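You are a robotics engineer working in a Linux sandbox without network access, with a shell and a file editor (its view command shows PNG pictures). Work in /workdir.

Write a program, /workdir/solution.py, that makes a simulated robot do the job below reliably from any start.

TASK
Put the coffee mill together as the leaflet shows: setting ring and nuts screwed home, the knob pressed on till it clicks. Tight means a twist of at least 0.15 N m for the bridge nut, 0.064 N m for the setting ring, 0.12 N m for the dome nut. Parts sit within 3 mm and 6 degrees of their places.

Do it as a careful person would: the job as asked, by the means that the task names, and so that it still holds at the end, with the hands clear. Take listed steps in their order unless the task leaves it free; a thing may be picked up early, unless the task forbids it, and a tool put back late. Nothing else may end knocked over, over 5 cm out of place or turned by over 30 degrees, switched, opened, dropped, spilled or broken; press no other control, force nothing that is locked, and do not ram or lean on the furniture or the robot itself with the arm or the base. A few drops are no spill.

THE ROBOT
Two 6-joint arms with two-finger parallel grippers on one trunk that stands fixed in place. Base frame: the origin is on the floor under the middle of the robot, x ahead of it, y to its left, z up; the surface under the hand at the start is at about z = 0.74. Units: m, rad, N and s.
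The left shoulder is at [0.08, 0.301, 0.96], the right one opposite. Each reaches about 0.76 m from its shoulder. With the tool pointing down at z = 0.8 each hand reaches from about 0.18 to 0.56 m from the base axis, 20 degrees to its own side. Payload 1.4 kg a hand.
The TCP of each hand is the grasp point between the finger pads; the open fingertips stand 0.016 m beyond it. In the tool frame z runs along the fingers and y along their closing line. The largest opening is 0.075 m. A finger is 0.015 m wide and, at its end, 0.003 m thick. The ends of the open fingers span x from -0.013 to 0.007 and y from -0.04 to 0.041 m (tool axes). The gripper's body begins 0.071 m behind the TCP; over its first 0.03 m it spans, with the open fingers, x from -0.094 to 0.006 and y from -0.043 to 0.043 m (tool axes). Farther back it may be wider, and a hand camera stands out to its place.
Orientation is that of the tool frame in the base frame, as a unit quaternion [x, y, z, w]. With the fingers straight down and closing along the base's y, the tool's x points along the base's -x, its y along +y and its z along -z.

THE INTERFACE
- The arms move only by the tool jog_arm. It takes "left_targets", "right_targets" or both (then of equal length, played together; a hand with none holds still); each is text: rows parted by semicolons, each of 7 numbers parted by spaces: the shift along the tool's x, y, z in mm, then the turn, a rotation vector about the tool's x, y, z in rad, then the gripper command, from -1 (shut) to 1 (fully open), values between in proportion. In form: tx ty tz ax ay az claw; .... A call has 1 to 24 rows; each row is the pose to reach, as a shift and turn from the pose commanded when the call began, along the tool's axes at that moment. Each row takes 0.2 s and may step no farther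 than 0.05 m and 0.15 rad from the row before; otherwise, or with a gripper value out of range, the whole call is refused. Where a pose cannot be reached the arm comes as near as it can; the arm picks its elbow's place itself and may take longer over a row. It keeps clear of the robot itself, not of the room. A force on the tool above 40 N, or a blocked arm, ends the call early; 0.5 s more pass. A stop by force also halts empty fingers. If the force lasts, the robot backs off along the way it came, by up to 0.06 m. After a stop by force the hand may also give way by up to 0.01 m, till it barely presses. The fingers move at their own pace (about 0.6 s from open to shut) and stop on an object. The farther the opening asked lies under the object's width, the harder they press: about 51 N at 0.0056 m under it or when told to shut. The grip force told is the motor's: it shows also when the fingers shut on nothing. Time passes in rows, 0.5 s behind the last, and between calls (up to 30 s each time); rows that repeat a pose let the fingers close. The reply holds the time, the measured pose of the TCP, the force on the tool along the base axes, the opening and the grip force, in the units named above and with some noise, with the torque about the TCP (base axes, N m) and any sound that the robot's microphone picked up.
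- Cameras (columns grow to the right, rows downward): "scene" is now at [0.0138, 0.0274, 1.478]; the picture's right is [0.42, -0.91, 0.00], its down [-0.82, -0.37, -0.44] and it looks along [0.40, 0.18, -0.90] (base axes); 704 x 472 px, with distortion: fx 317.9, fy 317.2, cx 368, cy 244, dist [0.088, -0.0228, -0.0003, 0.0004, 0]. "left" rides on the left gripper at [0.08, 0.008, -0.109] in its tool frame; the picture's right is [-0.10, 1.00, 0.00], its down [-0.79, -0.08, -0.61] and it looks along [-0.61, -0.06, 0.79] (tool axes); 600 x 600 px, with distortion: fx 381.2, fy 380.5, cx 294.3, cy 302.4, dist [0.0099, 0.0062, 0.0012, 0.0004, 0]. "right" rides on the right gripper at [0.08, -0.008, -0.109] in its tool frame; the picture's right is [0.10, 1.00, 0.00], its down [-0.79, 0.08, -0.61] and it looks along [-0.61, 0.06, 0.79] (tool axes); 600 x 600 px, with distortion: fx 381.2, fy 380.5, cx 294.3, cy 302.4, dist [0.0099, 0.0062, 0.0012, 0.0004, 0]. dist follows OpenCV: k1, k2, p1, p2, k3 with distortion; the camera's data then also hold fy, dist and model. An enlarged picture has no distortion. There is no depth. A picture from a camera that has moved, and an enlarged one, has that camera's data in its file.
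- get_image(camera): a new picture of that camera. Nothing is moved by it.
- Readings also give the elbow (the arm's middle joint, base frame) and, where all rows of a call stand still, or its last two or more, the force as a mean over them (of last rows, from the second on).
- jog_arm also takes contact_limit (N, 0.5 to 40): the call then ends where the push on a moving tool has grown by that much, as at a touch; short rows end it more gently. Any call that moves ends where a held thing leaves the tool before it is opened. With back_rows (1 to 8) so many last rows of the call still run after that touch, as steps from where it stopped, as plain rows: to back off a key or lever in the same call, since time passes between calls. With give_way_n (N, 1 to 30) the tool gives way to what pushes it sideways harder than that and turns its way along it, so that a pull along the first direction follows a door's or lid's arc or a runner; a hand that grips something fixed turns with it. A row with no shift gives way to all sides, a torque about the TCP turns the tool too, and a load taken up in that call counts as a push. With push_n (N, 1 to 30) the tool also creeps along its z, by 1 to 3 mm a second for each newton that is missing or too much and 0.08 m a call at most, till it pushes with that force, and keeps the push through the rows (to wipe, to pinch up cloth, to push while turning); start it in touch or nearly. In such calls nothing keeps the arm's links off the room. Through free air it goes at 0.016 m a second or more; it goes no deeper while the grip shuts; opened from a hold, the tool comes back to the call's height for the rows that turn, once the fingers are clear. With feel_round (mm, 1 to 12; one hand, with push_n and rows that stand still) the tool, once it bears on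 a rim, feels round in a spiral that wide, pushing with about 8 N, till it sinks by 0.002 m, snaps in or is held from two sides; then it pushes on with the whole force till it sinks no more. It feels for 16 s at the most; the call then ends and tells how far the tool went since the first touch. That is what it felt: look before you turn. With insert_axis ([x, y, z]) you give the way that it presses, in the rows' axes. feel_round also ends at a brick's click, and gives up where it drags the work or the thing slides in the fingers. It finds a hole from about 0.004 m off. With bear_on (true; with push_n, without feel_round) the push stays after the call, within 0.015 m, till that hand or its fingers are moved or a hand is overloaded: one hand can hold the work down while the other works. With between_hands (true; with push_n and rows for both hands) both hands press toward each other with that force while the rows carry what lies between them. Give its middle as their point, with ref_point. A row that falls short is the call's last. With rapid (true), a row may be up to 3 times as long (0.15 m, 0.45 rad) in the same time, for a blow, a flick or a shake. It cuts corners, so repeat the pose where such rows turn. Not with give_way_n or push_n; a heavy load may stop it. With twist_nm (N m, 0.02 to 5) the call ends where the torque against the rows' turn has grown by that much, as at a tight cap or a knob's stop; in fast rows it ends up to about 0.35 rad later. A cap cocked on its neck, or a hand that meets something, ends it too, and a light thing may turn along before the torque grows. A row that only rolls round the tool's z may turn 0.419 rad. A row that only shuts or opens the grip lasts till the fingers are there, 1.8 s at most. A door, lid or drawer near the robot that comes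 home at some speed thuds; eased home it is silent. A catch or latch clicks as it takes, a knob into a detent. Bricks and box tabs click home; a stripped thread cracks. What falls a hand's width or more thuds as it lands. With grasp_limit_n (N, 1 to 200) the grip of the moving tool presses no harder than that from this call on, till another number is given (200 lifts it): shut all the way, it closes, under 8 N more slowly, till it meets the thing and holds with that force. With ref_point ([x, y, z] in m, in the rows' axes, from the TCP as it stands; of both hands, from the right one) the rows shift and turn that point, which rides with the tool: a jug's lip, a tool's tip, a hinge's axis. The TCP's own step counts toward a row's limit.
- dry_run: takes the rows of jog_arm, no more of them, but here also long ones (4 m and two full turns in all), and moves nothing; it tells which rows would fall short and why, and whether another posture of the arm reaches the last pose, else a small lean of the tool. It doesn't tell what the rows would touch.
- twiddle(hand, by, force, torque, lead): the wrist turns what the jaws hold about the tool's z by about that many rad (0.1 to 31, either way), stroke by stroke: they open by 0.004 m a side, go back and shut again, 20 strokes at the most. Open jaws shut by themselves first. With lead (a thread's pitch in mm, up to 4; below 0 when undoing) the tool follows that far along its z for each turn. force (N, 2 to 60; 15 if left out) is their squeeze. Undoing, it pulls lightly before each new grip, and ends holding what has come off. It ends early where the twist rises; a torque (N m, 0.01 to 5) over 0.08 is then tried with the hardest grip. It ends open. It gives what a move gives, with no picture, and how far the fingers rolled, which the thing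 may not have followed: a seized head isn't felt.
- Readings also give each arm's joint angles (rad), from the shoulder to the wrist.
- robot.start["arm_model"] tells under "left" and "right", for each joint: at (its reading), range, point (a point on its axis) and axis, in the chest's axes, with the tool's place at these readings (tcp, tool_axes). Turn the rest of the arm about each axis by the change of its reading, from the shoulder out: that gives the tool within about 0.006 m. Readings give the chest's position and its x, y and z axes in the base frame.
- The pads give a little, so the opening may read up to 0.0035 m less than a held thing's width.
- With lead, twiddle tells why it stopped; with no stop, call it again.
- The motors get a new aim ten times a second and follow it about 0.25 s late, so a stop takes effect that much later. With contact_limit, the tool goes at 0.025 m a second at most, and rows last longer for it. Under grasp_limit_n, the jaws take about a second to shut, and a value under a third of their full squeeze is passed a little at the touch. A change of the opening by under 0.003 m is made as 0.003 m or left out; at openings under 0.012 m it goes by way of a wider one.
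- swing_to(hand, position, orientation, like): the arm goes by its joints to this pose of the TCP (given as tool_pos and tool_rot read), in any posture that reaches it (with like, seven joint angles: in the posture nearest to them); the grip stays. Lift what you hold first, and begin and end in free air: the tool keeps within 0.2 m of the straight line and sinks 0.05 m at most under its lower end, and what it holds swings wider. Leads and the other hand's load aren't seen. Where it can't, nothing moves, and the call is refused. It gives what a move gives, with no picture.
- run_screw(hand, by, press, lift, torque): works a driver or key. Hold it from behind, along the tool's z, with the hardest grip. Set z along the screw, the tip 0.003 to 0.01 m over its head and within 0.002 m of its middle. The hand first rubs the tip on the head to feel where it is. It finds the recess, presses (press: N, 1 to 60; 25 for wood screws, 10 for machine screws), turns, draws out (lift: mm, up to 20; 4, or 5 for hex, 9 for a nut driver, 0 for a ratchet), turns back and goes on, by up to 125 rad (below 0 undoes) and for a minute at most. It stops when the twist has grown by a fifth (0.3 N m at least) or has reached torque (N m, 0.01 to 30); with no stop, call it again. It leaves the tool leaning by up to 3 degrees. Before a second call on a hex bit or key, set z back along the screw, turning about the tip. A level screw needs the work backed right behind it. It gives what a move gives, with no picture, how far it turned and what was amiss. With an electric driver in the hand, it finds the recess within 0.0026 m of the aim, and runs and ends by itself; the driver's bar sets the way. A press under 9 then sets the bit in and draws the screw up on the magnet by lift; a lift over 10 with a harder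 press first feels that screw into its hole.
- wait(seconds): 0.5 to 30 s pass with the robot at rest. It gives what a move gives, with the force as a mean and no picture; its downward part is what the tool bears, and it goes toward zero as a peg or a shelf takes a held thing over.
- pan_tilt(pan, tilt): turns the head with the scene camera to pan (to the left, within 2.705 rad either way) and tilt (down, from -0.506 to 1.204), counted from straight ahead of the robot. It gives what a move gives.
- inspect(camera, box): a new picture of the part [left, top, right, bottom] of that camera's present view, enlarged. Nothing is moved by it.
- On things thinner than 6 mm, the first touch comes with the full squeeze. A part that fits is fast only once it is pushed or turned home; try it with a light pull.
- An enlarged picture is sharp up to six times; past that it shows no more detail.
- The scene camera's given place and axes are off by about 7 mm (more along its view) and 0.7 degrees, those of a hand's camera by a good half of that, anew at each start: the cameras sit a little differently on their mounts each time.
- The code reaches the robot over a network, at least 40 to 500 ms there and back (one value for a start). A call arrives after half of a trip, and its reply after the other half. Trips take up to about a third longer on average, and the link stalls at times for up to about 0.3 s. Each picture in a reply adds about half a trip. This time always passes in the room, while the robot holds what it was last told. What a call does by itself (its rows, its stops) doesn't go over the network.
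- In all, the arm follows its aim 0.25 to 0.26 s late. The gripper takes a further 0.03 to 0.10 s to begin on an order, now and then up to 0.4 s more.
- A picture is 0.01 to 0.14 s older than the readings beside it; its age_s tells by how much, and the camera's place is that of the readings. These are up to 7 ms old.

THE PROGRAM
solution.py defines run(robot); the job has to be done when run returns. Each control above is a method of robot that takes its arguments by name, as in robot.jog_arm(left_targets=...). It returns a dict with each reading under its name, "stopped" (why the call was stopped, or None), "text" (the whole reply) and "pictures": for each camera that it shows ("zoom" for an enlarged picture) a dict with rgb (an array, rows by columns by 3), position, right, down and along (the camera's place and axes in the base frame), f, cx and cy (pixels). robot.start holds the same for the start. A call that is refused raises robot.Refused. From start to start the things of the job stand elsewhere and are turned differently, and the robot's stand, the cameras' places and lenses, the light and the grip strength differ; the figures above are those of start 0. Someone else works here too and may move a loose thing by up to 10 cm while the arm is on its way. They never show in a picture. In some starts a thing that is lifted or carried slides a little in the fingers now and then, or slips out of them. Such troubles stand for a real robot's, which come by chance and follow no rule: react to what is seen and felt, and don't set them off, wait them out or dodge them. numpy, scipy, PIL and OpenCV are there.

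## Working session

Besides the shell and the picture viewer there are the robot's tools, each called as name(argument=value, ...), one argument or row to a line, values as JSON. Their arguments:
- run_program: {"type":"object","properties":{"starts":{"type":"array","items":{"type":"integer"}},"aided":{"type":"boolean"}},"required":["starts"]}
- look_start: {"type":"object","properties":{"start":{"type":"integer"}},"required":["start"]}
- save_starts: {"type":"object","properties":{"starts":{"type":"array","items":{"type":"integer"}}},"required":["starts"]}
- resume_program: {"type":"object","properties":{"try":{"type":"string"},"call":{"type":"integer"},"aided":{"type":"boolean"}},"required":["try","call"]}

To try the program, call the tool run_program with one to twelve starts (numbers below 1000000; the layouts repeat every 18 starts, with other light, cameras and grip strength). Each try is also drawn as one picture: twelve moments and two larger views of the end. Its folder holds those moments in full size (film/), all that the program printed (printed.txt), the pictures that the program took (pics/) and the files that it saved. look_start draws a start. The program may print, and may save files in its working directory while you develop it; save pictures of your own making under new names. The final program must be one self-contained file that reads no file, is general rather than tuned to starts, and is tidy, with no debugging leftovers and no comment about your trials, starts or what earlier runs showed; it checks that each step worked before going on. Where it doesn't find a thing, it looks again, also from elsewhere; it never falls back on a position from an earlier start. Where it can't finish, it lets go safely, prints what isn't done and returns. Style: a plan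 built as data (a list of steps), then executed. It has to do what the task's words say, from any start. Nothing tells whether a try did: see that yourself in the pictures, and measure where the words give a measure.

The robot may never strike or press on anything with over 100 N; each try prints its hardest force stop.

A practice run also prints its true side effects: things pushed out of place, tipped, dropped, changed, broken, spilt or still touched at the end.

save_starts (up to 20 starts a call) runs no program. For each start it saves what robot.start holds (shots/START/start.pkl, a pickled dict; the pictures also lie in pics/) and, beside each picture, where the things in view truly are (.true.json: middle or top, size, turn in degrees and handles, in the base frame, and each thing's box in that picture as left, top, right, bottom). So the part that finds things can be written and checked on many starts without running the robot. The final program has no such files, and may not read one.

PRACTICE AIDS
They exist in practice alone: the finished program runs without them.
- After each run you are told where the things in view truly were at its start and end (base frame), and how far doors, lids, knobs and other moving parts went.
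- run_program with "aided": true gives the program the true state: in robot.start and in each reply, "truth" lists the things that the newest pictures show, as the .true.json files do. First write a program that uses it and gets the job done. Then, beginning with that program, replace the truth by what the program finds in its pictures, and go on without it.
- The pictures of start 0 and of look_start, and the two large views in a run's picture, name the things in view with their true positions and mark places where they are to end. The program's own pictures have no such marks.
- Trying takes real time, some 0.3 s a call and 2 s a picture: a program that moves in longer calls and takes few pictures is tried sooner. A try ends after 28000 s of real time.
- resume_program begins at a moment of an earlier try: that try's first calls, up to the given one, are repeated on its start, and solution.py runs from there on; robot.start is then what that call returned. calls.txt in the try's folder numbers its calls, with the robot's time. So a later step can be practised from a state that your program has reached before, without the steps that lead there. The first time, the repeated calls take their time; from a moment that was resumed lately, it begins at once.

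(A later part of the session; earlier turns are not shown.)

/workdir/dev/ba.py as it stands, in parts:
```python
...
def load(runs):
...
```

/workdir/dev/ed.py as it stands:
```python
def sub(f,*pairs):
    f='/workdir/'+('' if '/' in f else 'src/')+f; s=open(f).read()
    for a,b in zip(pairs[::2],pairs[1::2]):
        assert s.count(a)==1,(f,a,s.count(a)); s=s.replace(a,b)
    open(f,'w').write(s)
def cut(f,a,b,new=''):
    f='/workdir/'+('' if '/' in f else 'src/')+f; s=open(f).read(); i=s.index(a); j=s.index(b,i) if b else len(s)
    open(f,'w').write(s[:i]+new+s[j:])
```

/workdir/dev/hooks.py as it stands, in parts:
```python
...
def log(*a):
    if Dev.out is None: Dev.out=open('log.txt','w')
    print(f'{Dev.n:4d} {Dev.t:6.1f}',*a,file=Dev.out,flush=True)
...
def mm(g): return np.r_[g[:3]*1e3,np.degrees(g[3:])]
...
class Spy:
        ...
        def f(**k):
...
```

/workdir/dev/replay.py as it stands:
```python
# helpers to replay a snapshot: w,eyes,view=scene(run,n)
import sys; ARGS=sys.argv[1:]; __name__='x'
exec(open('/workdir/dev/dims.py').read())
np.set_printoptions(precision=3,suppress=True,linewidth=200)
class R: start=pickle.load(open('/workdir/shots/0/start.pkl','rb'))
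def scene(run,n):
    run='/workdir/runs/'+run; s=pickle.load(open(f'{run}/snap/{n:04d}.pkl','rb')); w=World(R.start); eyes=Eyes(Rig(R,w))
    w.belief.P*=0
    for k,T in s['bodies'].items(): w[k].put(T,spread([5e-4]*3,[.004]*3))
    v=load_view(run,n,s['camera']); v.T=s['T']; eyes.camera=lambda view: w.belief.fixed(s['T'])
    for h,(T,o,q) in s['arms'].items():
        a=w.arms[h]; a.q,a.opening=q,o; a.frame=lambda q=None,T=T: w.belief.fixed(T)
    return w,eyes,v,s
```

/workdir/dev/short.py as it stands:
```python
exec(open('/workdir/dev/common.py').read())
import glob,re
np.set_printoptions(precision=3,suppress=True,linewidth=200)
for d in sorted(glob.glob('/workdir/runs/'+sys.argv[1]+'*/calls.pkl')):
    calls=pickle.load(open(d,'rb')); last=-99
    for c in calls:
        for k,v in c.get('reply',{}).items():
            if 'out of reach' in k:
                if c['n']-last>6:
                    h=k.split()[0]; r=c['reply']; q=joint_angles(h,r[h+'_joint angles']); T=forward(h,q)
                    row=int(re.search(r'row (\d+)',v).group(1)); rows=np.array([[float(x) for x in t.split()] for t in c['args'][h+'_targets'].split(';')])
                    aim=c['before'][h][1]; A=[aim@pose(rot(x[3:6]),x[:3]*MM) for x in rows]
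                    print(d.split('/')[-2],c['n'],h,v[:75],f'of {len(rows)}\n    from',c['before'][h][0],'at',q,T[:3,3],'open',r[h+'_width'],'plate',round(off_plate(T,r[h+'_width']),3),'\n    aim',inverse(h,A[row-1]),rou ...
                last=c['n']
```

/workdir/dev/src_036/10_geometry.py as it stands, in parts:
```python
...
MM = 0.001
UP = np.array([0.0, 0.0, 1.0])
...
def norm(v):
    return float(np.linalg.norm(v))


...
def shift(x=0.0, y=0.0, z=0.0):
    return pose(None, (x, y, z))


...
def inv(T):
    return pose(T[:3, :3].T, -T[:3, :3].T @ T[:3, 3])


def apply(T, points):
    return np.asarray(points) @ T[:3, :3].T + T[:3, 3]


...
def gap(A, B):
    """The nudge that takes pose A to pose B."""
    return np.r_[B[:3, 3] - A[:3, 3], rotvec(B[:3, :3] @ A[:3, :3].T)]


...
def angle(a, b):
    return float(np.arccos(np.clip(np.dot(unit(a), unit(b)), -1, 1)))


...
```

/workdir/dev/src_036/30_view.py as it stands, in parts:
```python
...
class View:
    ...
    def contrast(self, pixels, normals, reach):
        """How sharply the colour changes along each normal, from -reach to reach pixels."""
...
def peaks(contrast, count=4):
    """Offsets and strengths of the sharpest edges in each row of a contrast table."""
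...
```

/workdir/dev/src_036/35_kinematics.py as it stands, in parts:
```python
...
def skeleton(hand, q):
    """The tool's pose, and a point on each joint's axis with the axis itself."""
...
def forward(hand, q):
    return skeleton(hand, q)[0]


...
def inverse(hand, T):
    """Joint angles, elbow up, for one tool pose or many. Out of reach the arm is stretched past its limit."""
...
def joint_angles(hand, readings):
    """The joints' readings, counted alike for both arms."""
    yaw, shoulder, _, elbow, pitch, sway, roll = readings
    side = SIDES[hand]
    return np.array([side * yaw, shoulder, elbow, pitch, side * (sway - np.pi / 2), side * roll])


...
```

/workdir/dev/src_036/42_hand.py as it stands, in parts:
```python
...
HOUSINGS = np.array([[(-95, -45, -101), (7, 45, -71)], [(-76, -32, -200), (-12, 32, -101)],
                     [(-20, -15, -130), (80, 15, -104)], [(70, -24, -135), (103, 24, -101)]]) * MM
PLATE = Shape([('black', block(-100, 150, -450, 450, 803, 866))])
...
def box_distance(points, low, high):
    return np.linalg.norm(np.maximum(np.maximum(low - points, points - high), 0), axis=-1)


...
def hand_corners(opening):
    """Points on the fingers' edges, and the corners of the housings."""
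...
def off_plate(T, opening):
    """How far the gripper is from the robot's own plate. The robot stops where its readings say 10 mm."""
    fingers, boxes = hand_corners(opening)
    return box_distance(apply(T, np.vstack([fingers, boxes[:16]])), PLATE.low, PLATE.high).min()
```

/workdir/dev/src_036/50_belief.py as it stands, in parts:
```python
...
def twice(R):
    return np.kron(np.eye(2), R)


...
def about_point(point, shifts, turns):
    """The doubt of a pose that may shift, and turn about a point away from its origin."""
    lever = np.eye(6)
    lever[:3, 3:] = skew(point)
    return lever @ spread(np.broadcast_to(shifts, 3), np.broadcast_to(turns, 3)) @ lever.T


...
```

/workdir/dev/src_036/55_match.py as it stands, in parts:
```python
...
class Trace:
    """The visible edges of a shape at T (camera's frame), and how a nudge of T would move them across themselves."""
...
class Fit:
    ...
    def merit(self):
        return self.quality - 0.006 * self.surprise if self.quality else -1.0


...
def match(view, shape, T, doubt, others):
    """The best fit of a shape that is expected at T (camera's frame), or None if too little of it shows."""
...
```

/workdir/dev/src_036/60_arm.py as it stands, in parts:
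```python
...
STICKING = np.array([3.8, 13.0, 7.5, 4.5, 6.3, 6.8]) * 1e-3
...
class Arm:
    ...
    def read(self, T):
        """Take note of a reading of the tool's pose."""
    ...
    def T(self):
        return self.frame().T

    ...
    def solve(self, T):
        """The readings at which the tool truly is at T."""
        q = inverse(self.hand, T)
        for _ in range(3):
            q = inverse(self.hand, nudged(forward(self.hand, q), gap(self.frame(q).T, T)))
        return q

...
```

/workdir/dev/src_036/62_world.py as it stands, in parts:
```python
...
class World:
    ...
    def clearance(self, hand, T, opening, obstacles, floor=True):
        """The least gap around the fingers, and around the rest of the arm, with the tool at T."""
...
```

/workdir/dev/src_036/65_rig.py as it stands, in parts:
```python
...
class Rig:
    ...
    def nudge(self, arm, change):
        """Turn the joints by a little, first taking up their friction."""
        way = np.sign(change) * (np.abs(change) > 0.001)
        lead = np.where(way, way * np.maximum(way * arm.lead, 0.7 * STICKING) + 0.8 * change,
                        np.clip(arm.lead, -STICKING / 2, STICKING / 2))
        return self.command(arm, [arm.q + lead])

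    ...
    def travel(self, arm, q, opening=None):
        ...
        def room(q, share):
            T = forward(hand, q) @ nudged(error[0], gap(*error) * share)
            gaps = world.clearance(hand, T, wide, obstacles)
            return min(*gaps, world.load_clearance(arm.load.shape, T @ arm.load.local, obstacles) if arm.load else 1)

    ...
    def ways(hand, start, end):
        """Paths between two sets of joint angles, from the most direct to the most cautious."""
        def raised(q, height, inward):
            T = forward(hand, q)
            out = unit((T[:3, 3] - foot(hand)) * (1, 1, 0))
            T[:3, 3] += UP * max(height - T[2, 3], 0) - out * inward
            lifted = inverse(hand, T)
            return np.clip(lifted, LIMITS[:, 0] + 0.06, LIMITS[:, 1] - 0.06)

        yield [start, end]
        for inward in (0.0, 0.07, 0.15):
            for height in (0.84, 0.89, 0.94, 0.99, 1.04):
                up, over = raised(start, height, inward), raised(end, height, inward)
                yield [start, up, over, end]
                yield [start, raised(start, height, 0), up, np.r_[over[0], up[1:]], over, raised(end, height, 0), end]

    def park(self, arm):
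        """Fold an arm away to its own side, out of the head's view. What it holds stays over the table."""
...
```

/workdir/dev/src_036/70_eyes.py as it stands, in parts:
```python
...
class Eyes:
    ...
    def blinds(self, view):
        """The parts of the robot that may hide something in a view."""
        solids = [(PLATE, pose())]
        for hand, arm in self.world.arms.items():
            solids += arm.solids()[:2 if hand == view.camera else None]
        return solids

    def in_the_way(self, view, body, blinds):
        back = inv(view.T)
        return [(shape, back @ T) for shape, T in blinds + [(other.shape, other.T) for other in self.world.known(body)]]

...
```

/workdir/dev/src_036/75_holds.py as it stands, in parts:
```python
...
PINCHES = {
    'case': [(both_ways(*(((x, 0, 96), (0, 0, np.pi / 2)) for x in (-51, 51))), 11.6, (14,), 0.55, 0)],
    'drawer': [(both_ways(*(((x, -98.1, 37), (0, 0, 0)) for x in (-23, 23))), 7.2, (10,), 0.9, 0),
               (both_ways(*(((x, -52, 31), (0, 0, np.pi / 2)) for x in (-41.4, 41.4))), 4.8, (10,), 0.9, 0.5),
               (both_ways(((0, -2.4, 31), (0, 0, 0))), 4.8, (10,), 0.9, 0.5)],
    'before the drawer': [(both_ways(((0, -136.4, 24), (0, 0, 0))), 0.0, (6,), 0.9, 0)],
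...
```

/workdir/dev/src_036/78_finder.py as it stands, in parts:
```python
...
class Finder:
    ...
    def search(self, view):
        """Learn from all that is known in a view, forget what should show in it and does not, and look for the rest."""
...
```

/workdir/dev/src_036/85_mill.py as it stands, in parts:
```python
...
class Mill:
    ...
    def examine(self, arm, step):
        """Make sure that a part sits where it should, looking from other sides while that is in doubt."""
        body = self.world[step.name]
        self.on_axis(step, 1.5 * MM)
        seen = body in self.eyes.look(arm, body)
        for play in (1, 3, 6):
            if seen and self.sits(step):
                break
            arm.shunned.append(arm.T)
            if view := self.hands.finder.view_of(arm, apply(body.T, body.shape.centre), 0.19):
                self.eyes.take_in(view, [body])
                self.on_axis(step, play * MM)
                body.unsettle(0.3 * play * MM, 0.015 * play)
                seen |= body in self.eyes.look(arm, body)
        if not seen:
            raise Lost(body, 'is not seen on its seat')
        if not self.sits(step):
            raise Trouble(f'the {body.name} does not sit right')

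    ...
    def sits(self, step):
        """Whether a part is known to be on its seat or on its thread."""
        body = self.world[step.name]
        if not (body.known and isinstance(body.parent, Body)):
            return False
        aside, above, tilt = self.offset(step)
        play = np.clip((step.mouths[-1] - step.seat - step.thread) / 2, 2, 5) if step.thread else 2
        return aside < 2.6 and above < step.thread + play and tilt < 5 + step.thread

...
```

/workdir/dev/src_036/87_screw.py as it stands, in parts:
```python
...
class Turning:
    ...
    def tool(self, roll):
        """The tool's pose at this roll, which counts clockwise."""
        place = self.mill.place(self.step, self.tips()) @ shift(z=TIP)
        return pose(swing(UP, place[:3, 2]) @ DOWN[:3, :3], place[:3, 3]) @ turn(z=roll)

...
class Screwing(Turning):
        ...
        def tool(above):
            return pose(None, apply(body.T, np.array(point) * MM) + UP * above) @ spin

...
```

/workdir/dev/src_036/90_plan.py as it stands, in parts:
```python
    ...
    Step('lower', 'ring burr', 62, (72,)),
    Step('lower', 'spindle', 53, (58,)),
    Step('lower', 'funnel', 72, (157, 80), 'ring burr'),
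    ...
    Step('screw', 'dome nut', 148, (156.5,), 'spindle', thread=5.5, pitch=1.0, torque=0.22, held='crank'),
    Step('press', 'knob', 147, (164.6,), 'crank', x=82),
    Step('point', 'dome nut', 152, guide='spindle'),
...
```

```bash
cd /workdir; cat dev/ed.py; cat dev/common.py | head -20; grep -n "PLATE\|off_plate" src/*.py dev/*.py | head -30; cat src/60_arm.py | sed -n 1,100p
```

```text
def sub(f,*pairs):
    f='/workdir/'+('' if '/' in f else 'src/')+f; s=open(f).read()
    for a,b in zip(pairs[::2],pairs[1::2]):
        assert s.count(a)==1,(f,a,s.count(a)); s=s.replace(a,b)
    open(f,'w').write(s)
def cut(f,a,b,new=''):
    f='/workdir/'+('' if '/' in f else 'src/')+f; s=open(f).read(); i=s.index(a); j=s.index(b,i) if b else len(s)
    open(f,'w').write(s[:i]+new+s[j:])
import pickle, glob, json, sys, time
for _f in sorted(glob.glob('/workdir/src/*.py')): exec(compile(open(_f).read(),_f,'exec'))
np.set_printoptions(precision=2, suppress=True, linewidth=200)
src/42_hand.py:14:PLATE = Shape([('black', block(-100, 150, -450, 450, 803, 866))])
src/42_hand.py:58:def off_plate(T, opening):
src/42_hand.py:61:    return box_distance(apply(T, np.vstack([fingers, boxes[:16]])), PLATE.low, PLATE.high).min()
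src/62_world.py:102:        edges = [np.linspace((PLATE.high[0], -0.45, z), (PLATE.high[0], 0.45, z), 60) for z in (0.81, 0.84, 0.866)]
src/62_world.py:110:            room = np.minimum(points[..., 2] - self.floor(points), box_distance(points, PLATE.low, PLATE.high) - 0.002)
src/70_eyes.py:57:        solids = [(PLATE, pose())]
src/75_holds.py:110:            least[1:] = np.minimum(least[1:], (*gaps, leeway(q), off_plate(forward(arm.hand, q), opening)))
dev/short.py:13:                    print(d.split('/')[-2],c['n'],h,v[:75],f'of {len(rows)}\n    from',c['before'][h][0],'at',q,T[:3,3],'open',r[h+'_width'],'plate',round(off_plate(T,r[h+'_width']),3),'\n    aim',inverse(h,A[row-1]),round(off_plate(A[row-1],r[h+'_width']),3),'end',inverse(h,A[-1]))
dev/why.py:12:        v=np.array([(*w.clearance(arm.hand,s,gr.opening,ob,floor=False),leeway(arm.solve(s)),off_plate(forward(arm.hand,arm.solve(s)),gr.opening)) for s in stops]); l=np.r_[w.headroom(T,gr.opening)[0],v.min(0)]
# ---------------------------------------------------------------- an arm as it really stands

# How far a joint's command must run ahead of it before it moves (rad), how hard it then pulls (N m / rad),
# and how far it moves the tool (m / rad).
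STICKING = np.array([3.8, 13.0, 7.5, 4.5, 6.3, 6.8]) * 1e-3
STIFFNESS = np.array([80.0, 80.0, 80.0, 10.0, 10.0, 10.0])
LEVERS = np.array([0.4, 0.4, 0.35, 0.25, 0.17, 0.08])
# How far the readings may be off at the arm's foot, in its joints (see Arm.frame), and from move to move.
FOOT_DOUBT = spread([3 * MM] * 3, [0.01] * 3)
JOINT_DOUBT = spread([0.018] * 3, [0.035] * 3, 0.003, 0.003, 0.01, 0.01, [0.005] * 3, [0.0015] * 6)
DRIFT = spread([0.7 * MM] * 3, [0.003] * 3)


class Arm:
    """The readings of one arm, and its true pose as learnt from pictures.

    The joints are off by a constant, by their give under weight and by their play; what is left over drifts."""

    def __init__(self, hand, start, belief):
        self.hand, self.belief = hand, belief
        self.q = joint_angles(hand, start['arm_model'][hand]['at'])
        self.aim = forward(hand, self.q)
        self.lead = np.zeros(6)
        self.opening = self.asked = WIDEST
        self.load = self.grip = None
        self.shunned = []
        self.mount = inv(self.aim) @ camera_pose(start['pictures'][hand])
        belief.put(hand + ' foot', shift(*foot(hand)), FOOT_DOUBT)
        belief.put(hand + ' joints', np.r_[np.zeros(6), 1, 0.5, 4, 4, np.full(3, 3), np.full(6, -1.2)] * 1e-3, JOINT_DOUBT)
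        belief.put(hand + ' tool', pose(), spread([1.5 * MM] * 3, [0.008] * 3))
        belief.put(hand + ' drift', np.zeros(6), DRIFT)
        belief.put(hand + ' camera', self.mount, spread([3.5 * MM] * 3, [0.006] * 3))

    def read(self, T):
        """Take note of a reading of the tool's pose."""
        q = inverse(self.hand, T)
        moved = norm((q - self.q) * LEVERS)
        if moved > 0.4 * MM:
            keep = np.exp(-moved / 0.12 - 0.1)
            self.belief.blur(self.hand + ' drift', DRIFT * (1 - keep ** 2), keep)
        self.q, self.lead = q, inverse(self.hand, self.aim) - q - self.sag(q)

    def unlearn(self):
        """What was learnt of the arm in other postures may not hold in this one."""
        self.belief.blur(self.hand + ' foot', FOOT_DOUBT / 3)
        self.belief.blur(self.hand + ' joints', JOINT_DOUBT / 3)

    def sag(self, q):
        """How much farther the joints must be told to go to bear the load."""
        if not self.load:
            return np.zeros(6)
        mass, middle = MASSES.get(self.load.kind, (0.02, (0, 0, 0)))
        lever = forward(self.hand, q)[:3, :3] @ apply(self.load.local, np.array(middle) * MM)
        return jacobian(self.hand, q).T @ np.r_[UP, np.cross(lever, UP)] * mass * 9.81 / STIFFNESS

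    def frame(self, q=None):
        """Where the tool truly is at these readings."""
        hand, belief = self.hand, self.belief
        q = self.q if q is None else q
        weight = weight_torques(hand, q)
        errors = np.c_[np.eye(6), np.diag(weight)[:, 1:5], np.diag(np.tanh(weight / 0.15))[:, 3:],
                       np.diag(np.clip(self.lead / STICKING * 1.3, -1, 1))]
        q = q + errors @ belief.values[hand + ' joints']
        base = belief.follow(belief.fixed(pose()), hand + ' foot')
        frame = base @ (shift(*-foot(hand)) @ forward(hand, q))
        frame.J[:, belief.slots[hand + ' joints']] += jacobian(hand, q) @ errors
        frame = belief.follow(frame, hand + ' tool')
        frame.J[:, belief.slots[hand + ' drift']] += np.eye(6)
        return Frame(nudged(frame.T, belief.values[hand + ' drift']), frame.J)

    @property
    def T(self):
        return self.frame().T

    def camera(self):
        return self.belief.follow(self.frame(), self.hand + ' camera')

    def solve(self, T):
        """The readings at which the tool truly is at T."""
        q = inverse(self.hand, T)
        for _ in range(3):
            q = inverse(self.hand, nudged(forward(self.hand, q), gap(self.frame(q).T, T)))
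        return q

    def nearest(self, T):
        """Readings within the joints' ranges at which the tool is at T's place, leaning if it must."""
        q = self.solve(T)
        if leeway(q) < 0.01:
            q = self.solve(pose(self.frame(np.clip(q, *(LIMITS + (0.02, -0.02)).T)).T[:3, :3], T[:3, 3]))
        return np.clip(q, *LIMITS.T)

    def solids(self, q=None, opening=None):
        """The hand and the links as they stand, or as they would at other readings."""
        q = self.q if q is None else q
        T = self.frame(q).T
        links = [(shape, pose(swing(UP, unit(b - a)), a)) for (_, shape), (a, b) in zip(LINKS, link_ends(self.hand, q))]
        return [(fingers_shape(opening or self.opening), T), (PALM, T), (SHELL, T), *links]

    def skin(self, q=None, opening=None):
        return np.vstack([apply(T, np.vstack([shape.skin[0], shape.corners])) for shape, T in self.solids(q, opening)])
```

```bash
cd /workdir; cat > /tmp/e1.py <<'EOF'
exec(open('/workdir/dev/ed.py').read())
cut('42_hand.py','def off_plate',None,'''def off_body(hand, q, opening):
    """How far a hand is from the robot's plate, its mast and the arm's own shoulder. The robot stops short at 10 mm."""
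    (T, points, _), (fingers, boxes) = skeleton(hand, q), hand_corners(opening)
    gaps = [box_distance(apply(T, np.vstack([fingers, boxes[:16]])), PLATE.low, PLATE.high).min()]
    for top, radius in ((points[1], 0.036), ((-0.03, 0, 1.4), 0.05)):
        post = apply(inv(T), np.linspace(top, (*top[:2], PLATE.high[2]), 20))
        gaps += [box_distance(post, *box).min() - radius for box in HOUSINGS]
    return min(gaps)
''')
sub('42_hand.py','-450, 450, 803','-435, 435, 803')
sub('62_world.py',"edges = [np.linspace((PLATE.high[0], -0.45, z), (PLATE.high[0], 0.45, z), 60) for z in (0.81, 0.84, 0.866)]",
"edges = [np.linspace(PLATE.high * (1, -1, 1), PLATE.high, 60) - UP * below for below in (0, 0.028, 0.056)]")
sub('75_holds.py','off_plate(forward(arm.hand, q), opening)','off_body(arm.hand, q, opening)')
sub('65_rig.py',"gaps = world.clearance(hand, T, wide, obstacles)\n","gaps = *world.clearance(hand, T, wide, obstacles), off_body(hand, q, wide)\n",
"for inward in (0.0, 0.07, 0.15):","for inward in (0.0, 0.07, -0.06, 0.15):")
sub('dev/why.py',"off_plate(forward(arm.hand,arm.solve(s)),gr.opening)","off_body(arm.hand,arm.solve(s),gr.opening)")
sub('dev/short.py',"off_plate(T,r[h+'_width'])","off_body(h,q,r[h+'_width'])","off_plate(A[row-1],r[h+'_width'])","off_body(h,inverse(h,A[row-1]),r[h+'_width'])")
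EOF
python3 /tmp/e1.py; python3 dev/short.py 03[56] | cut -c1-170 | head -70
cat > /tmp/ob.py <<'EOF'
exec(open('/workdir/dev/common.py').read())
import glob
vals=[]
for d in sorted(glob.glob('/workdir/runs/03[56]*/calls.pkl')):
    for c in pickle.load(open(d,'rb')):
        r=c.get('reply')
        if not r or c['name']!='jog_arm' or any('out of reach' in k for k in r): continue
        h='left' if 'left_targets' in c['args'] else 'right'
        q=joint_angles(h,r[h+'_joint angles']); vals.append((round(off_body(h,q,r[h+'_width']),4),d.split('/')[-2],c['n']))
vals.sort(); print(len(vals)); print(vals[:40:3]); print([sum(v[0]<t for v in vals) for t in (.01,.013,.02,.03)])
EOF
python3 /tmp/ob.py
```

```text
036_start146 291 left row 11 (row 11: the arm would meet the robot's body; short by 0.005 m and 0 of 24
    from [-0.273 -0.219  2.469  0.548  0.086 -1.209] at [-0.108 -0.398  2.599  0.7    0.089 -0.421] [0.224 0.249 0.867] open 0.0458 plate 0.009 
    aim [-0.096 -0.381  2.585  0.705  0.081 -0.335] -0.002 end [ 0.068 -0.042  2.437  0.722  0.01   1.395]
036_start148 330 left row 14 (row 14: the arm would meet the robot's body; short by 0.008 m and 0 of 24
    from [-0.891  0.096  2.182  0.735 -0.303  0.554] at [-0.616 -0.126  2.449  0.782 -0.232  0.019] [0.222 0.233 0.861] open 0.0454 plate 0.008 
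    aim [-0.544 -0.127  2.464  0.783 -0.208 -0.072] 0.005 end [-0.097 -0.114  2.5    0.79  -0.106 -0.618]
036_start148 666 left row 5 (row 5: the arm would meet the robot's body; short by 0.01 m and 0.01 of 24
    from [-0.012  0.273  2.477  0.64   0.06   0.04 ] at [0.017 0.07  2.442 0.789 0.056 0.068] [0.21  0.296 0.83 ] open 0.019 plate 0.008 
    aim [0.023 0.023 2.429 0.862 0.046 0.077] 0.003 end [-0.378 -0.489  2.235  1.43  -0.119  0.695]
036_start149 388 left row 1 (row 1: joint 4, 6 at its end (1 is at the shoulder); short by 0.023  of 1
    from [-0.724  0.591  1.375  1.503 -0.377 -2.016] at [-0.724  0.59   1.375  1.503 -0.377 -2.016] [0.343 0.082 0.904] open 0.0074 plate 0.18 
    aim [-0.74   0.629  1.482  1.52  -0.391 -2.076] 0.146 end [-0.74   0.629  1.482  1.52  -0.391 -2.076]
036_start149 405 left row 4 (row 4: joint 6 at its end (1 is at the shoulder); short by 0.005 m a of 8
    from [-0.721  0.596  1.449  1.469 -0.38  -2.016] at [-0.733  0.595  1.436  1.473 -0.412 -2.016] [0.337 0.091 0.89 ] open 0.0074 plate 0.167 
    aim [-0.763  0.595  1.446  1.487 -0.446 -2.043] 0.159 end [-0.796  0.567  1.496  1.441 -0.496 -2.023]
036_start149 975 right row 24 (row 24: the arm would meet the robot's body; short by 0.03 m and 0. of 24
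    from [ 0.74   0.716  1.2    1.15  -0.342  1.833] at [ 1.374  0.101  1.77   1.218 -0.355  1.723] [0.025 0.03  0.993] open 0.049 plate -0.028 
    aim [ 1.465  0.099  1.775  1.217 -0.352  1.722] -0.043 end [ 1.465  0.099  1.775  1.217 -0.352  1.722]
036_start157 260 left row 17 (row 17: the arm would meet the robot's body; short by 0.007 m and 0 of 24
    from [-0.408  0.617  1.53   1.058  0.011 -0.649] at [-0.309 -0.592  2.417  1.262 -0.153 -0.778] [0.16  0.263 0.931] open 0.022 plate 0.028 
    aim [-0.306 -0.638  2.455  1.281 -0.174 -0.8  ] 0.017 end [-0.322 -0.137  2.503  0.63  -0.181 -0.815]
18052
[(np.float64(-0.0277), '036_start149', 976), (np.float64(0.005), '035_start143', 255), (np.float64(0.0064), '036_start148', 661), (np.float64(0.0078), '036_start148', 667), (np.float64(0.0084), '036_start148', 654), (np.float64(0.0094), '036_start146', 292), (np.float64(0.0096), '036_start146', 298), (np.float64(0.0096), '036_start146', 307), (np.float64(0.0105), '035_start142', 180), (np.float64(0.0114), '035_start142', 184), (np.float64(0.0121), '036_start148', 649), (np.float64(0.0146), '035_start143', 248), (np.float64(0.0176), '036_start145', 585), (np.float64(0.0194), '035_start142', 173)]
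[np.int64(24), np.int64(31), np.int64(42), np.int64(89)]
```

```bash
cd /workdir; cat > /tmp/e1.py <<'EOF'
exec(open('/workdir/dev/ed.py').read())
sub('42_hand.py',"((points[1], 0.036), ((-0.03, 0, 1.4), 0.05))","((points[1] + 0.016 * UP, 0.036), ((-0.03, 0, 1.4), 0.035))")
sub('65_rig.py',"way * np.maximum(way * arm.lead, 0.7 * STICKING)","way * np.clip(way * arm.lead, 0.7 * STICKING, 2 * STICKING)")
EOF
python3 /tmp/e1.py; python3 dev/short.py 036 | grep -o "plate.*\|aim.*end" | head -20; python3 /tmp/ob.py
cat > /tmp/st.py <<'EOF'
exec(open('/workdir/dev/common.py').read())
import glob,re
# lead after one-row nudges, relative to STICKING
L=[]
for d in sorted(glob.glob('/workdir/runs/036*/calls.pkl')):
    cs=pickle.load(open(d,'rb'))
    for c,n in zip(cs,cs[1:]):
        if c['name']!='jog_arm' or 'reply' not in c or 'grasp_limit_n' in c['args']: continue
        h='left' if 'left_targets' in c['args'] else 'right'
        if c['args'][h+'_targets'].count(';')==0 and n.get('before'):
            q,aim=n['before'][h]; L.append(np.abs(inverse(h,aim)-q)/STICKING)
L=np.array(L); print(len(L)); print(np.percentile(L,[50,90,97,99],axis=0))
EOF
python3 /tmp/st.py
```

```text
plate 0.008 
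aim [-0.096 -0.381  2.585  0.705  0.081 -0.335] -0.004 end
plate 0.008 
aim [-0.544 -0.127  2.464  0.783 -0.208 -0.072] 0.004 end
plate 0.008 
aim [0.023 0.023 2.429 0.862 0.046 0.077] 0.003 end
plate 0.18 
aim [-0.74   0.629  1.482  1.52  -0.391 -2.076] 0.146 end
plate 0.167 
aim [-0.763  0.595  1.446  1.487 -0.446 -2.043] 0.159 end
plate -0.013 
aim [ 1.465  0.099  1.775  1.217 -0.352  1.722] -0.028 end
plate 0.019 
aim [-0.306 -0.638  2.455  1.281 -0.174 -0.8  ] 0.007 end
18052
[(np.float64(-0.0127), '036_start149', 976), (np.float64(0.005), '035_start143', 255), (np.float64(0.0064), '036_start148', 661), (np.float64(0.007), '035_start143', 252), (np.float64(0.0077), '036_start146', 295), (np.float64(0.0077), '036_start146', 304), (np.float64(0.0077), '036_start146', 313), (np.float64(0.0081), '035_start143', 248), (np.float64(0.0091), '035_start143', 245), (np.float64(0.0112), '035_start142', 185), (np.float64(0.0114), '035_start142', 184), (np.float64(0.0118), '036_start148', 652), (np.float64(0.0126), '035_start142', 176), (np.float64(0.0184), '036_start148', 641)]
[np.int64(26), np.int64(37), np.int64(43), np.int64(95)]
2906
[[ 0.87  0.57  0.52  1.29  1.04  0.65]
 [ 2.09  1.49  1.66  3.99  3.39  1.36]
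 [ 3.62  4.59  6.98  7.48  6.88  1.79]
 [ 4.61  7.15  9.22 13.63 12.78  2.46]]
```

```bash
cd /workdir; cat > /tmp/e1.py <<'EOF'
exec(open('/workdir/dev/ed.py').read())
sub('65_rig.py',"0.7 * STICKING, 2 * STICKING)","0.7 * STICKING, STICKING + 0.025)")
sub('90_plan.py',"53, (58,))","53, (75, 58))","'knob', 147,","'knob', 148,",
"""                arm.shunned.append(arm.T)
""","""                arm.shunned.append(arm.T)
                if attempt:
                    with contextlib.suppress(Trouble):
                        mill.rig.park(arm)
""")
sub('85_mill.py',"aside < 2.6 and above < step.thread","aside < 2.6 and -4 < above < step.thread")
EOF
python3 /tmp/e1.py; grep -h -A3 "SLIDE?" runs/036_*/log.txt | grep -v "^--" | python3 -c "
import sys,re
L=sys.stdin.read().split('\n'); 
print(sum('SLIDE' in l for l in L))"; for r in runs/03[56]_*; do grep -A12 "SLIDE?" $r/log.txt | python3 -c "
import sys,re
name=None
for l in sys.stdin:
    if 'SLIDE?' in l: name=l.split('SLIDE? ')[1].strip(); n=l.split()[0]
    elif name and re.search('[+-] '+name,l): print('$r'[-3:],re.sub(' +',' ',l.strip())[:150]); name=None
"; done | head -120
```

```text
50
135 254 319.1 + spindle n151 q0.68 s 0.7 mv [ 1. 1.5 3.5 -1.4 0.8 0.2] err 1.3 -3.7 -2.9 tilt 3.1/3
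135 262 325.2 + spindle n143 q0.72 s 0.7 mv [ 0.1 4.2 2.7 -3.9 -0. 0.2] err 1.4 -3.2 -2.2 tilt 4.0/4
135 373 449.2 + bridge n213 q0.71 s 0.2 mv [-0.1 -0.2 -0.1 -0. -0.3 0.4] err 1.0 -1.2 0.8 tilt 0.3/0 yaw -179.3
135 494 622.1 + bridge nut 1 n189 q0.62 s 3.2 mv [-0.2 0. -6.4 0.7 -0.1 -0.1] err -0.7 1.3 3.1 tilt 0.4/0
135 594 810.5 + bridge nut 2 n179 q0.73 s 0.9 mv [ 0.2 2.2 -2. -0.5 0.2 0.2] err -2.8 -0.7 2.4 tilt 1.4/1
135 606 835.8 + bridge nut 2 n183 q0.72 s 0.3 mv [-0.2 -0.3 -1.6 -0.6 -0.4 -0.5] err -2.5 0.7 2.5 tilt 0.6/0
136 118 138.1 + drawer n131 q0.68 s 2.5 mv [ 1.6 -1.7 3.4 -0.2 2. 1. ] err 2.8 -3.4 -0.9 tilt 1.3/1 yaw 0.4
136 132 153.5 + drawer n 44 q0.65 s 0.7 mv [-0.1 -1.3 1.9 0.5 0.1 0.5] err 0.9 -3.9 -2.4 tilt 0.7/1 yaw 0.0
136 580 734.8 + bridge nut 2 n186 q0.60 s 0.1 mv [-0.1 -0.3 0.3 0.1 -0.1 -0.1] err 2.6 -3.1 0.3 tilt 0.4/0
136 712 961.8 + thrust washer n214 q0.80 s 0.8 mv [ 0.1 0.2 -2.7 1.4 -1. -0.1] err 1.8 -1.6 0.7 tilt 1.1/2
136 955 1313.5 + lock washer n219 q0.76 s 1.9 mv [-0.3 -1. -3.6 -2.8 0.8 0.4] err 3.6 3.6 -1.4 tilt 3.8/1
137 87 119.0 + drawer n150 q0.47 s 4.0 mv [-0.2 1.1 6.9 -1.4 -0.5 0.1] err -2.3 5.3 -2.6 tilt 6.2/7 yaw -0.5
137 117 159.0 + drawer n132 q0.61 s 5.0 mv [ 0.8 6.5 -0.2 -1.4 0.6 0.3] err -4.1 0.5 -0.2 tilt 2.0/2 yaw 0.2
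137 459 626.7 + bridge nut 1 n183 q0.62 s 0.1 mv [ 0.1 0.5 1.6 -0.1 0.1 0.1] err -4.5 1.8 -0.2 tilt 0.2/0
137 1056 1634.3 + lock washer n158 q0.66 s 1.0 mv [-0.2 0.1 -0.7 3.7 1.1 1. ] err -5.2 2.8 0.4 tilt 3.6/0
137 1058 1637.0 + lock washer n199 q0.71 s 1.4 mv [ 0.4 -0.1 1.6 -4.6 0.7 0.6] err -4.0 2.1 -0.6 tilt 4.0/3
137 1151 1758.2 + dome nut n129 q0.68 s 1.8 mv [-0. -0.7 1.7 5.8 -0.8 -0.7] err -4.1 3.0 -2.0 tilt 5.3/1
138 211 260.7 + drawer n 70 q0.67 s 1.7 mv [ 0.7 0.4 -0. -0.2 0.3 0.2] err 3.9 4.3 -0.1 tilt 0.4/0 yaw 0.1
138 591 771.6 + bridge nut 1 n178 q0.68 s 0.1 mv [-0. -0.6 1.4 -0.3 -0.1 -0.1] err 3.2 2.4 -0.2 tilt 0.3/0
138 1270 1924.6 + lock washer n165 q0.64 s 0.9 mv [-0.3 0.5 -2.1 3.3 0.7 0.6] err 2.5 3.4 0.5 tilt 2.1/0
138 1272 1926.9 + lock washer n203 q0.78 s 0.5 mv [ 0.2 -0.4 1.2 -2.6 -0.4 -0.3] err 2.4 2.6 -1.0 tilt 2.3/2
138 1371 2041.4 + crank n174 q0.69 s 2.0 mv [-0.2 -1. 3.5 4.7 -0.6 -0.4] err 2.6 2.5 -2.9 tilt 5.8/3 yaw 0.3
139 434 670.5 + spindle n113 q0.65 s 0.3 mv [-0.4 -2.3 2. 2.5 -0.3 0.1] err 3.9 -5.3 -0.9 tilt 94.1/94
139 463 716.5 + spindle n108 q0.66 s 0.2 mv [ 0.5 -0.4 0.7 1.9 0.3 -0.3] err 3.1 -4.1 0.3 tilt 95.7/96
139 1360 1873.6 + spindle n116 q0.65 s 0.3 mv [-0.2 -2.7 2.4 2.8 -0.2 -0. ] err 3.5 -4.4 -1.0 tilt 93.5/93
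140 355 483.3 + bridge n232 q0.76 s 3.1 mv [-0. -2.7 0.9 -1. -0.2 1.8] err -0.1 1.0 -0.1 tilt 0.9/1 yaw 179.8
140 440 600.0 + bush n136 q0.71 s 0.2 mv [ 0.1 0.4 -1.6 -1.2 0.2 0.2] err -0.6 -0.0 2.0 tilt 1.4/1
140 474 660.4 + bridge nut 1 n174 q0.72 s 0.6 mv [-0.1 -1.7 0.8 -0.1 0. -0. ] err 1.0 1.6 1.7 tilt 0.4/1
140 842 1300.1 + thrust washer n192 q0.78 s 0.7 mv [ 0. 0.3 -2.6 1.4 -1.5 -0.1] err -3.3 -0.7 1.3 tilt 0.6/0
140 1078 1673.7 + lock washer n195 q0.78 s 0.1 mv [-0.1 -0.3 -0.4 0. -0.3 -0.3] err -3.1 -0.2 -0.6 tilt 0.7/1
140 1173 1810.4 + dome nut n110 q0.65 s 2.1 mv [ 0.3 -0.4 0.7 7.3 0.7 0.7] err -3.2 -1.0 -2.2 tilt 7.4/0
140 1181 1819.8 + dome nut n191 q0.60 s 2.5 mv [-0.1 -1. 0.6 8.7 -0.8 -0.6] err -2.8 -2.0 -3.7 tilt 8.7/1
141 102 126.1 + drawer n 51 q0.64 s 0.2 mv [-0.1 -0.3 0.8 -0.2 -0.1 0.2] err -5.3 5.4 -1.2 tilt 0.5/1 yaw 0.9
141 866 1255.8 + lock washer n197 q0.71 s 0.8 mv [ 0. -0.4 1.4 -4.1 -0.8 -0.5] err -7.1 3.7 -1.2 tilt 3.7/3
141 986 1440.4 + dome nut n219 q0.54 s 2.3 mv [-0.5 -1.1 -2.7 7.4 -0.6 -0.4] err -3.1 2.5 -4.2 tilt 8.3/1
141 996 1461.4 + dome nut n179 q0.57 s 2.5 mv [ 0. -0. -2.9 8.1 -0.4 -0.1] err -4.4 5.2 -1.7 tilt 8.4/1
142 373 595.8 + bush n173 q0.64 s 1.8 mv [ 0. 0.5 -4.1 -0.5 0.3 0.1] err -3.8 1.1 4.3 tilt 0.5/1
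142 708 1207.8 + thrust washer n176 q0.69 s 0.8 mv [-0.1 -0.2 0.5 -5.5 -0.5 -0.3] err -4.6 4.1 -0.8 tilt 4.5/2
142 1026 1741.1 + crank n202 q0.58 s 0.4 mv [ 0. -0. -1.5 1.3 0.4 0.1] err -4.0 2.8 0.4 tilt 1.4/0 yaw 0.3
142 1083 1828.0 + dome nut n119 q0.66 s 1.1 mv [ 0. -0.5 0.9 4.4 0.5 0.3] err -4.1 3.0 -2.5 tilt 4.1/2
143 152 193.1 + drawer n 51 q0.63 s 0.9 mv [-0.8 0.1 -0.2 -0.4 -0.7 -0. ] err -5.4 0.5 -0.7 tilt 0.4/0 yaw 0.2
143 325 406.9 + funnel n185 q0.84 s 8.6 mv [ 0.6 -0.1 1.5 1.1 0.3 -2. ] err -3.7 -0.8 -0.3 tilt 1.6/2
143 595 809.0 + bridge nut 2 n181 q0.72 s 0.2 mv [ 0.1 -0.7 0.4 -1.1 0.3 0.3] err -3.2 1.1 0.4 tilt 1.5/1
143 1031 1466.2 + lock washer n195 q0.75 s 0.1 mv [-0.1 -0.1 -0.4 -1.2 0.4 0.3] err -0.5 0.3 0.3 tilt 0.2/0
143 1084 1540.0 + crank n197 q0.81 s 1.0 mv [-0. -0.6 2.2 1.3 0.3 -1.1] err -2.9 1.1 -0.2 tilt 2.2/2 yaw 0.1
143 1157 1611.1 + dome nut n206 q0.59 s 4.3 mv [-0.1 -1.7 3.4 8.2 -1.2 -1.6] err -1.7 0.6 -2.8 tilt 8.2/3
143 1177 1628.5 + dome nut n180 q0.53 s 2.9 mv [-0. -0. -2.7 8.9 -0.6 -0.4] err -1.8 1.5 -1.5 tilt 8.5/2
144 110 164.7 + drawer n 54 q0.68 s 0.4 mv [-0.1 -0.4 0.9 -0.3 -0. 0.3] err -16.4 -2.1 -1.1 tilt 0.2/0 yaw -0.3
144 302 431.4 + funnel n142 q0.79 s 0.1 mv [ 0.3 -0.1 -0.2 0.2 0.3 0.3] err -14.1 -1.6 0.0 tilt 0.1/0
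144 726 1115.4 + thrust washer n202 q0.81 s 1.1 mv [-0.3 -0.8 0.9 -5.8 0.2 0.2] err -12.3 -1.3 -2.1 tilt 4.4/3
144 731 1132.3 + thrust washer n173 q0.86 s 0.5 mv [ 0. -0.8 -0.9 0.2 -0. -0. ] err -13.6 0.4 -1.4 tilt 0.8/4
144 797 1224.3 + setting ring n226 q0.55 s 3.1 mv [ 0. -3.5 -1.3 6.8 0.9 -0. ] err -14.4 -2.7 1.4 tilt 7.3/4
144 854 1294.3 + setting ring n213 q0.70 s 1.2 mv [ 0.1 -1.8 -0. -0.6 1.1 0.9] err -15.0 0.8 1.2 tilt 0.8/1
144 1056 1599.3 + lock washer n144 q0.76 s 0.2 mv [-0. 0.4 0.1 1.4 0.6 0.5] err -9.0 -0.4 0.5 tilt 21.6/20
144 1194 1808.6 + crank n183 q0.79 s 1.7 mv [-0. -0.3 0.4 2.7 0.9 -1.1] err -8.7 0.1 -0.1 tilt 3.1/3 yaw 0.4
144 1231 1867.9 + dome nut n111 q0.73 s 5.6 mv [ 0.1 -3.2 -0.3 13. 0.6 0.1] err -10.1 -0.0 -1.2 tilt 11.9/7
146 123 187.6 + drawer n 46 q0.71 s 0.2 mv [-0. -0.2 1.9 -0.2 -0.1 -0.1] err -2.2 3.1 -1.6 tilt 0.4/1 yaw -0.0
147 318 496.3 + bush n158 q0.78 s 3.2 mv [-0.9 -1.6 0.1 -0.7 -3.4 -1.1] err -0.8 0.8 3.0 tilt 0.4/0
147 1159 1766.3 + crank n201 q0.55 s 0.3 mv [-0.1 -0.1 -1. 1.5 0.2 -0.1] err -1.9 -0.0 1.3 tilt 1.7/1 yaw 0.6
147 1209 1843.7 + dome nut n119 q0.77 s 8.2 mv [ -0.1 3.8 2.7 -14.3 -0.3 0.5] err -5.1 -1.1 -1.8 tilt 14.1/1
147 1254 1885.6 + dome nut n216 q0.68 s 3.3 mv [-0.6 1.5 -0.3 -5.9 -2.5 1.2] err -5.0 -1.0 -3.4 tilt 5.5/8
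147 1284 1914.3 + dome nut n193 q0.61 s 2.2 mv [-1. -1. -3. -3.9 -2.7 0.7] err -4.3 0.2 -3.5 tilt 3.6/2
147 1480 2268.3 + knob n205 q0.72 s 0.2 mv [ 0.3 -0.8 0.7 1.9 0.8 -0.5] err -1.9 2.4 0.7 tilt 1.7/1
148 169 237.7 + drawer n 50 q0.58 s 0.4 mv [-0.5 0.3 -1.7 -0.3 -0.5 0.1] err 5.5 -1.0 -0.6 tilt 0.9/1 yaw -1.1
148 522 730.8 + bridge nut 1 n193 q0.65 s 0.5 mv [-0. -0. -3.7 4.7 -0.6 -0.5] err 7.6 -0.8 0.5 tilt 4.4/0
148 524 733.6 + bridge nut 1 n194 q0.57 s 1.4 mv [ 0. -0.1 4.9 -4.5 1. 0.6] err 9.1 -0.9 -1.9 tilt 3.8/4
148 668 980.7 + bridge nut 2 n214 q0.71 s 2.7 mv [ 0.4 -2.3 1.2 7.6 1.3 0.4] err 8.1 0.3 0.9 tilt 7.9/5
148 683 1003.0 + bridge nut 2 n209 q0.54 s 4.5 mv [ 0.2 0.2 -6.9 0.1 0.5 0.2] err 11.2 -0.7 5.1 tilt 0.6/0
148 814 1234.5 + thrust washer n190 q0.84 s 0.9 mv [ 0.1 0.1 -2.8 1.5 -1.5 -0.2] err 7.6 -0.4 0.7 tilt 1.0/1
149 106 177.3 + drawer n144 q0.69 s 0.1 mv [ 0.2 0.4 -0.3 -0.1 0.2 0.2] err -0.2 8.9 -0.1 tilt 0.8/1 yaw 1.0
149 230 376.3 - spindle n160 q0.35 s 5.6 mv [-0.8 -8.6 -1. 6.1 -0.1 -1.6] err -0.2 9.4 17.0 tilt 0.4/0
149 237 401.2 + spindle n159 q0.62 s13.2 mv [ 0.5 -0.3 16.2 -6.2 1.8 -0.8] err -0.4 4.8 3.0 tilt 4.5/4
149 245 410.5 + spindle n144 q0.61 s10.0 mv [-0.6 6.5 -2.1 -0. -0.2 -0.3] err 0.7 6.8 -0.8 tilt 1.9/2
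149 253 419.5 + spindle n149 q0.65 s 0.0 mv [ 0.2 1.3 0.4 -1.1 0.1 0.1] err -3.3 7.4 -8.4 tilt 1.1/2
149 261 428.7 + spindle n155 q0.61 s 0.2 mv [ 0.6 1.6 1.5 -1.2 0.5 0.1] err 0.3 6.2 -1.7 tilt 1.3/1
149 280 452.8 + spindle n143 q0.63 s 0.1 mv [ 0.1 -1.4 0.7 1.2 -0. 0.1] err -0.9 11.0 -9.0 tilt 2.4/3
149 288 462.3 + spindle n135 q0.58 s 1.3 mv [-1.4 -6.2 -3.1 5.8 -1.5 0.5] err 0.4 6.6 -8.0 tilt 6.4/6
149 296 471.4 + spindle n142 q0.66 s 0.7 mv [-1.2 -4.5 -2.4 4.3 -0.8 -0.4] err -1.8 9.1 -9.1 tilt 5.2/5
149 315 494.9 + spindle n148 q0.61 s 0.1 mv [-0.2 -1.7 -0.9 2. -0.2 -0.1] err -2.5 9.5 -8.7 tilt 2.6/3
149 323 504.7 - spindle n173 q0.32 s 2.3 mv [-2.6 -3.5 -4.5 4.2 -1.4 -1.4] err 3.8 9.8 -19.6 tilt 1.9/39
149 358 547.0 - spindle n168 q0.29 s 0.9 mv [-2.4 -2.9 -2.6 0.9 -1. -1.3] err 4.2 9.8 -19.6 tilt 3.6/40
149 377 574.5 - spindle n166 q0.26 s11.0 mv [ 5.9 2.4 10.9 -8.9 3.8 2.8] err 2.9 9.5 -23.2 tilt 5.4/24
149 769 1293.8 + bridge nut 2 n195 q0.58 s 1.7 mv [-0.1 -1.4 -1.5 -4.6 -0.1 0.2] err -0.1 3.8 0.7 tilt 4.7/1
149 943 1648.2 + setting ring n220 q0.63 s 1.4 mv [-0.1 -0.9 2.2 -2.2 -0.6 -0.2] err -1.8 4.3 -0.6 tilt 2.5/1
149 1203 2138.5 + dome nut n228 q0.55 s 5.2 mv [ 0.2 3.8 3. -9.8 -0. -0.3] err 5.8 4.7 -3.3 tilt 21.4/1
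150 147 203.9 + ring burr n224 q0.68 s 5.6 mv [ 0.3 -3.6 5.3 -0.1 0.4 0.3] err -11.3 -2.4 0.4 tilt 0.6/1
150 253 347.9 + funnel n186 q0.73 s 7.5 mv [ 0.9 -8.3 -2.9 9.1 2.2 -1.2] err -11.7 -2.5 0.0 tilt 7.9/8
150 714 1059.8 + thrust washer n215 q0.83 s 1.4 mv [-0. 0.1 -3.1 4.2 0.5 0.3] err -6.1 -2.6 1.2 tilt 2.8/1
150 762 1121.9 + setting ring n212 q0.69 s 1.4 mv [-0. -2.1 0.7 -0.8 0.1 0.1] err -5.8 -3.8 -0.8 tilt 0.5/1
150 1481 1982.5 + crank n211 q0.77 s 2.2 mv [-0. 0.2 0.1 -1.7 1.1 -1.3] err -2.4 -2.8 0.8 tilt 1.7/4 yaw 0.6
150 1508 2025.8 + crank n195 q0.82 s 2.0 mv [ 0. -0.5 0. 2.7 0.4 -1.6] err -3.7 -1.5 -0.1 tilt 2.9/4 yaw -0.1
150 1551 2084.1 + dome nut n221 q0.66 s 4.2 mv [ 0.4 2. 0. -6.9 1.4 -0.3] err -4.6 -3.3 -1.1 tilt 7.4/1
150 1607 2131.0 + dome nut n187 q0.64 s 1.9 mv [ 0.1 -2.6 -1.5 7.7 0.5 0.5] err -3.1 -2.1 -3.1 tilt 7.0/0
151 166 224.9 + drawer n 51 q0.66 s 0.2 mv [-0.2 -0.2 0.3 -0.4 -0.1 0.2] err -3.6 2.5 -0.3 tilt 0.2/0 yaw -0.3
151 444 586.5 + bridge nut 1 n118 q0.76 s 1.0 mv [-0.3 0.8 -4.3 -2.5 0.1 -1.7] err -4.4 3.7 1.2 tilt 18.2/19
151 1070 1543.8 + dome nut n209 q0.51 s 3.0 mv [ 0.7 -1.1 -3.4 6.6 0.3 0.1] err -2.9 2.5 -3.6 tilt 5.7/1
152 1155 1622.6 + dome nut n126 q0.72 s 2.2 mv [-0.1 0.4 2.4 -4.7 -0.8 -0.1] err -1.2 -1.3 -2.2 tilt 24.1/19
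152 1183 1658.5 + dome nut n131 q0.61 s15.1 mv [ 0.2 -9.5 6.2 9.6 -0. 0.1] err -6.3 3.2 -5.5 tilt 9.1/21
152 1185 1661.1 + dome nut n211 q0.60 s18.3 mv [ 0.2 3. -2.6 20.5 1.6 -0.2] err -2.8 -1.2 -3.8 tilt 20.3/12
153 1066 1624.1 + dome nut n226 q0.60 s 5.1 mv [ 0. -2.9 2.6 0.5 -2.8 -0.8] err -2.9 -1.7 -5.1 tilt 3.0/0
153 1070 1633.4 + dome nut n124 q0.72 s 2.5 mv [ 0.4 -1.5 -0.9 7.6 2.3 1.6] err -3.5 -1.9 -5.9 tilt 7.7/1
156 93 133.9 + drawer n157 q0.66 s 3.7 mv [-0.4 -2.7 3.6 -1.5 -0.5 -0. ] err 6.6 -9.2 0.3 tilt 1.8/2 yaw -1.2
156 961 1427.6 + lock washer n203 q0.72 s 0.4 mv [ 0.1 0.3 0.4 -0.5 -1.2 -0.6] err 4.5 -5.7 -1.3 tilt 0.5/3
156 1073 1566.7 + dome nut n224 q0.63 s 6.8 mv [ -0.1 3.9 3.5 -11.1 0.3 -0.4] err 0.1 -3.6 -1.7 tilt 11.0/0
156 1093 1588.9 + dome nut n220 q0.66 s 1.5 mv [ 0.3 1.6 -1.4 -5.5 1.3 -0.5] err 2.2 -5.6 -3.6 tilt 5.4/5
156 1100 1595.8 + dome nut n212 q0.55 s 4.3 mv [-0.5 -2.3 0.7 8.8 -2.1 -0.4] err 2.9 -5.7 -5.3 tilt 9.1/11
```

```bash
cd /workdir; cat > dev/slide.py <<'EOF'
# replays the views at which a slide was accepted
exec(open('/workdir/dev/replay.py').read())
import re,glob
def pref(view, shape, poses, others, apart):
    traces, seen = [Trace(view, shape, T, others, 700) for T in poses], []
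    for trace, other in (traces, traces[::-1]):
        own = cKDTree(other.pixels).query(trace.pixels)[0] > apart * trace.zoom
        offsets, strengths = peaks(view.contrast(trace.pixels, trace.normals, 6))
        hits = (strengths * np.exp(-0.5 * (offsets / max(0.35 * apart * trace.zoom,0.8)) ** 2)).max(1)
        seen.append((np.mean([*hits[own], *[0.3] * 6]),own.mean()))
    return np.ravel(seen)
for d in sorted(glob.glob('/workdir/runs/'+ARGS[0]+'*/log.txt')):
    run=d.split('/')[-2]
    for m in re.finditer(r'^\s*(\d+) .*SLIDE\? (.*)$',open(d).read(),re.M):
        n,name=int(m[1]),m[2].strip()
        if not re.search(ARGS[1],name): continue
        w,eyes,v,s=scene(run,n); c=[c for c in s['cases'] if c['name']==name]
        if not c: continue
        c=c[0]; b=w[name]; others=eyes.in_the_way(v,b,eyes.blinds(v)); tool=inv(v.T)@s['arms'][s['camera']][0]; A=twice(tool[:3,:3])
        local=inv(tool)@c['T']; cand=[np.array(at)*MM for pl in PINCHES[b.kind] for at,_ in pl[0]]; pinch=local[:3,:3]@min(cand,key=lambda p:norm(apply(local,p)-(0,0,.01)))
        base=A@about_point(pinch,.3*MM,.012)@A.T
        fits=[match(v,b.shape,c['T'],base+A@about_point(pinch,*x)@A.T,others) for x in((0,0),((2.5*MM,.3*MM,2.5*MM),(.02,.1,.02)))]
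        ts=s['truth'].get(b.kind); tt=min(ts,key=lambda t:norm(t['centre']-b.T[:3,3]))['tilt'] if ts else -1
        tilt=[np.degrees(angle((v.T@f.T)[:3,2],UP)) for f in fits]
        g=gap(*[inv(tool)@f.T@shift(*local[:3,:3].T@pinch) for f in fits])
        p=pref(v,b.shape,[fits[1].T,fits[0].T],others,.6*MM)
        print(run[-3:],n,f'{name[:9]:9s} m {fits[0].merit():.2f} {fits[1].merit():.2f} tilt {tilt[0]:.0f} {tilt[1]:.0f} /{tt}  dx {g[0]*1e3:.1f} dz {g[2]*1e3:.1f} ry {np.degrees(g[4]):.0f} pref {p[0]-p[2]:.2f} own {p[1]:.2f} {p[3]:.2f}','*' if fits[1].merit()>fits[0].merit()+.06 else '',flush=True)
EOF
python3 dev/slide.py '03[56]' 'dome' 2>&1 | tail -40
```

```text
Traceback (most recent call last):
  File "/workdir/dev/slide.py", line 17, in <module>
    w,eyes,v,s=scene(run,n); c=[c for c in s['cases'] if c['name']==name]
               ~~~~~^^^^^^^
  File "<string>", line 10, in scene
  File "<string>", line 11, in load_view
KeyError: 1151
```

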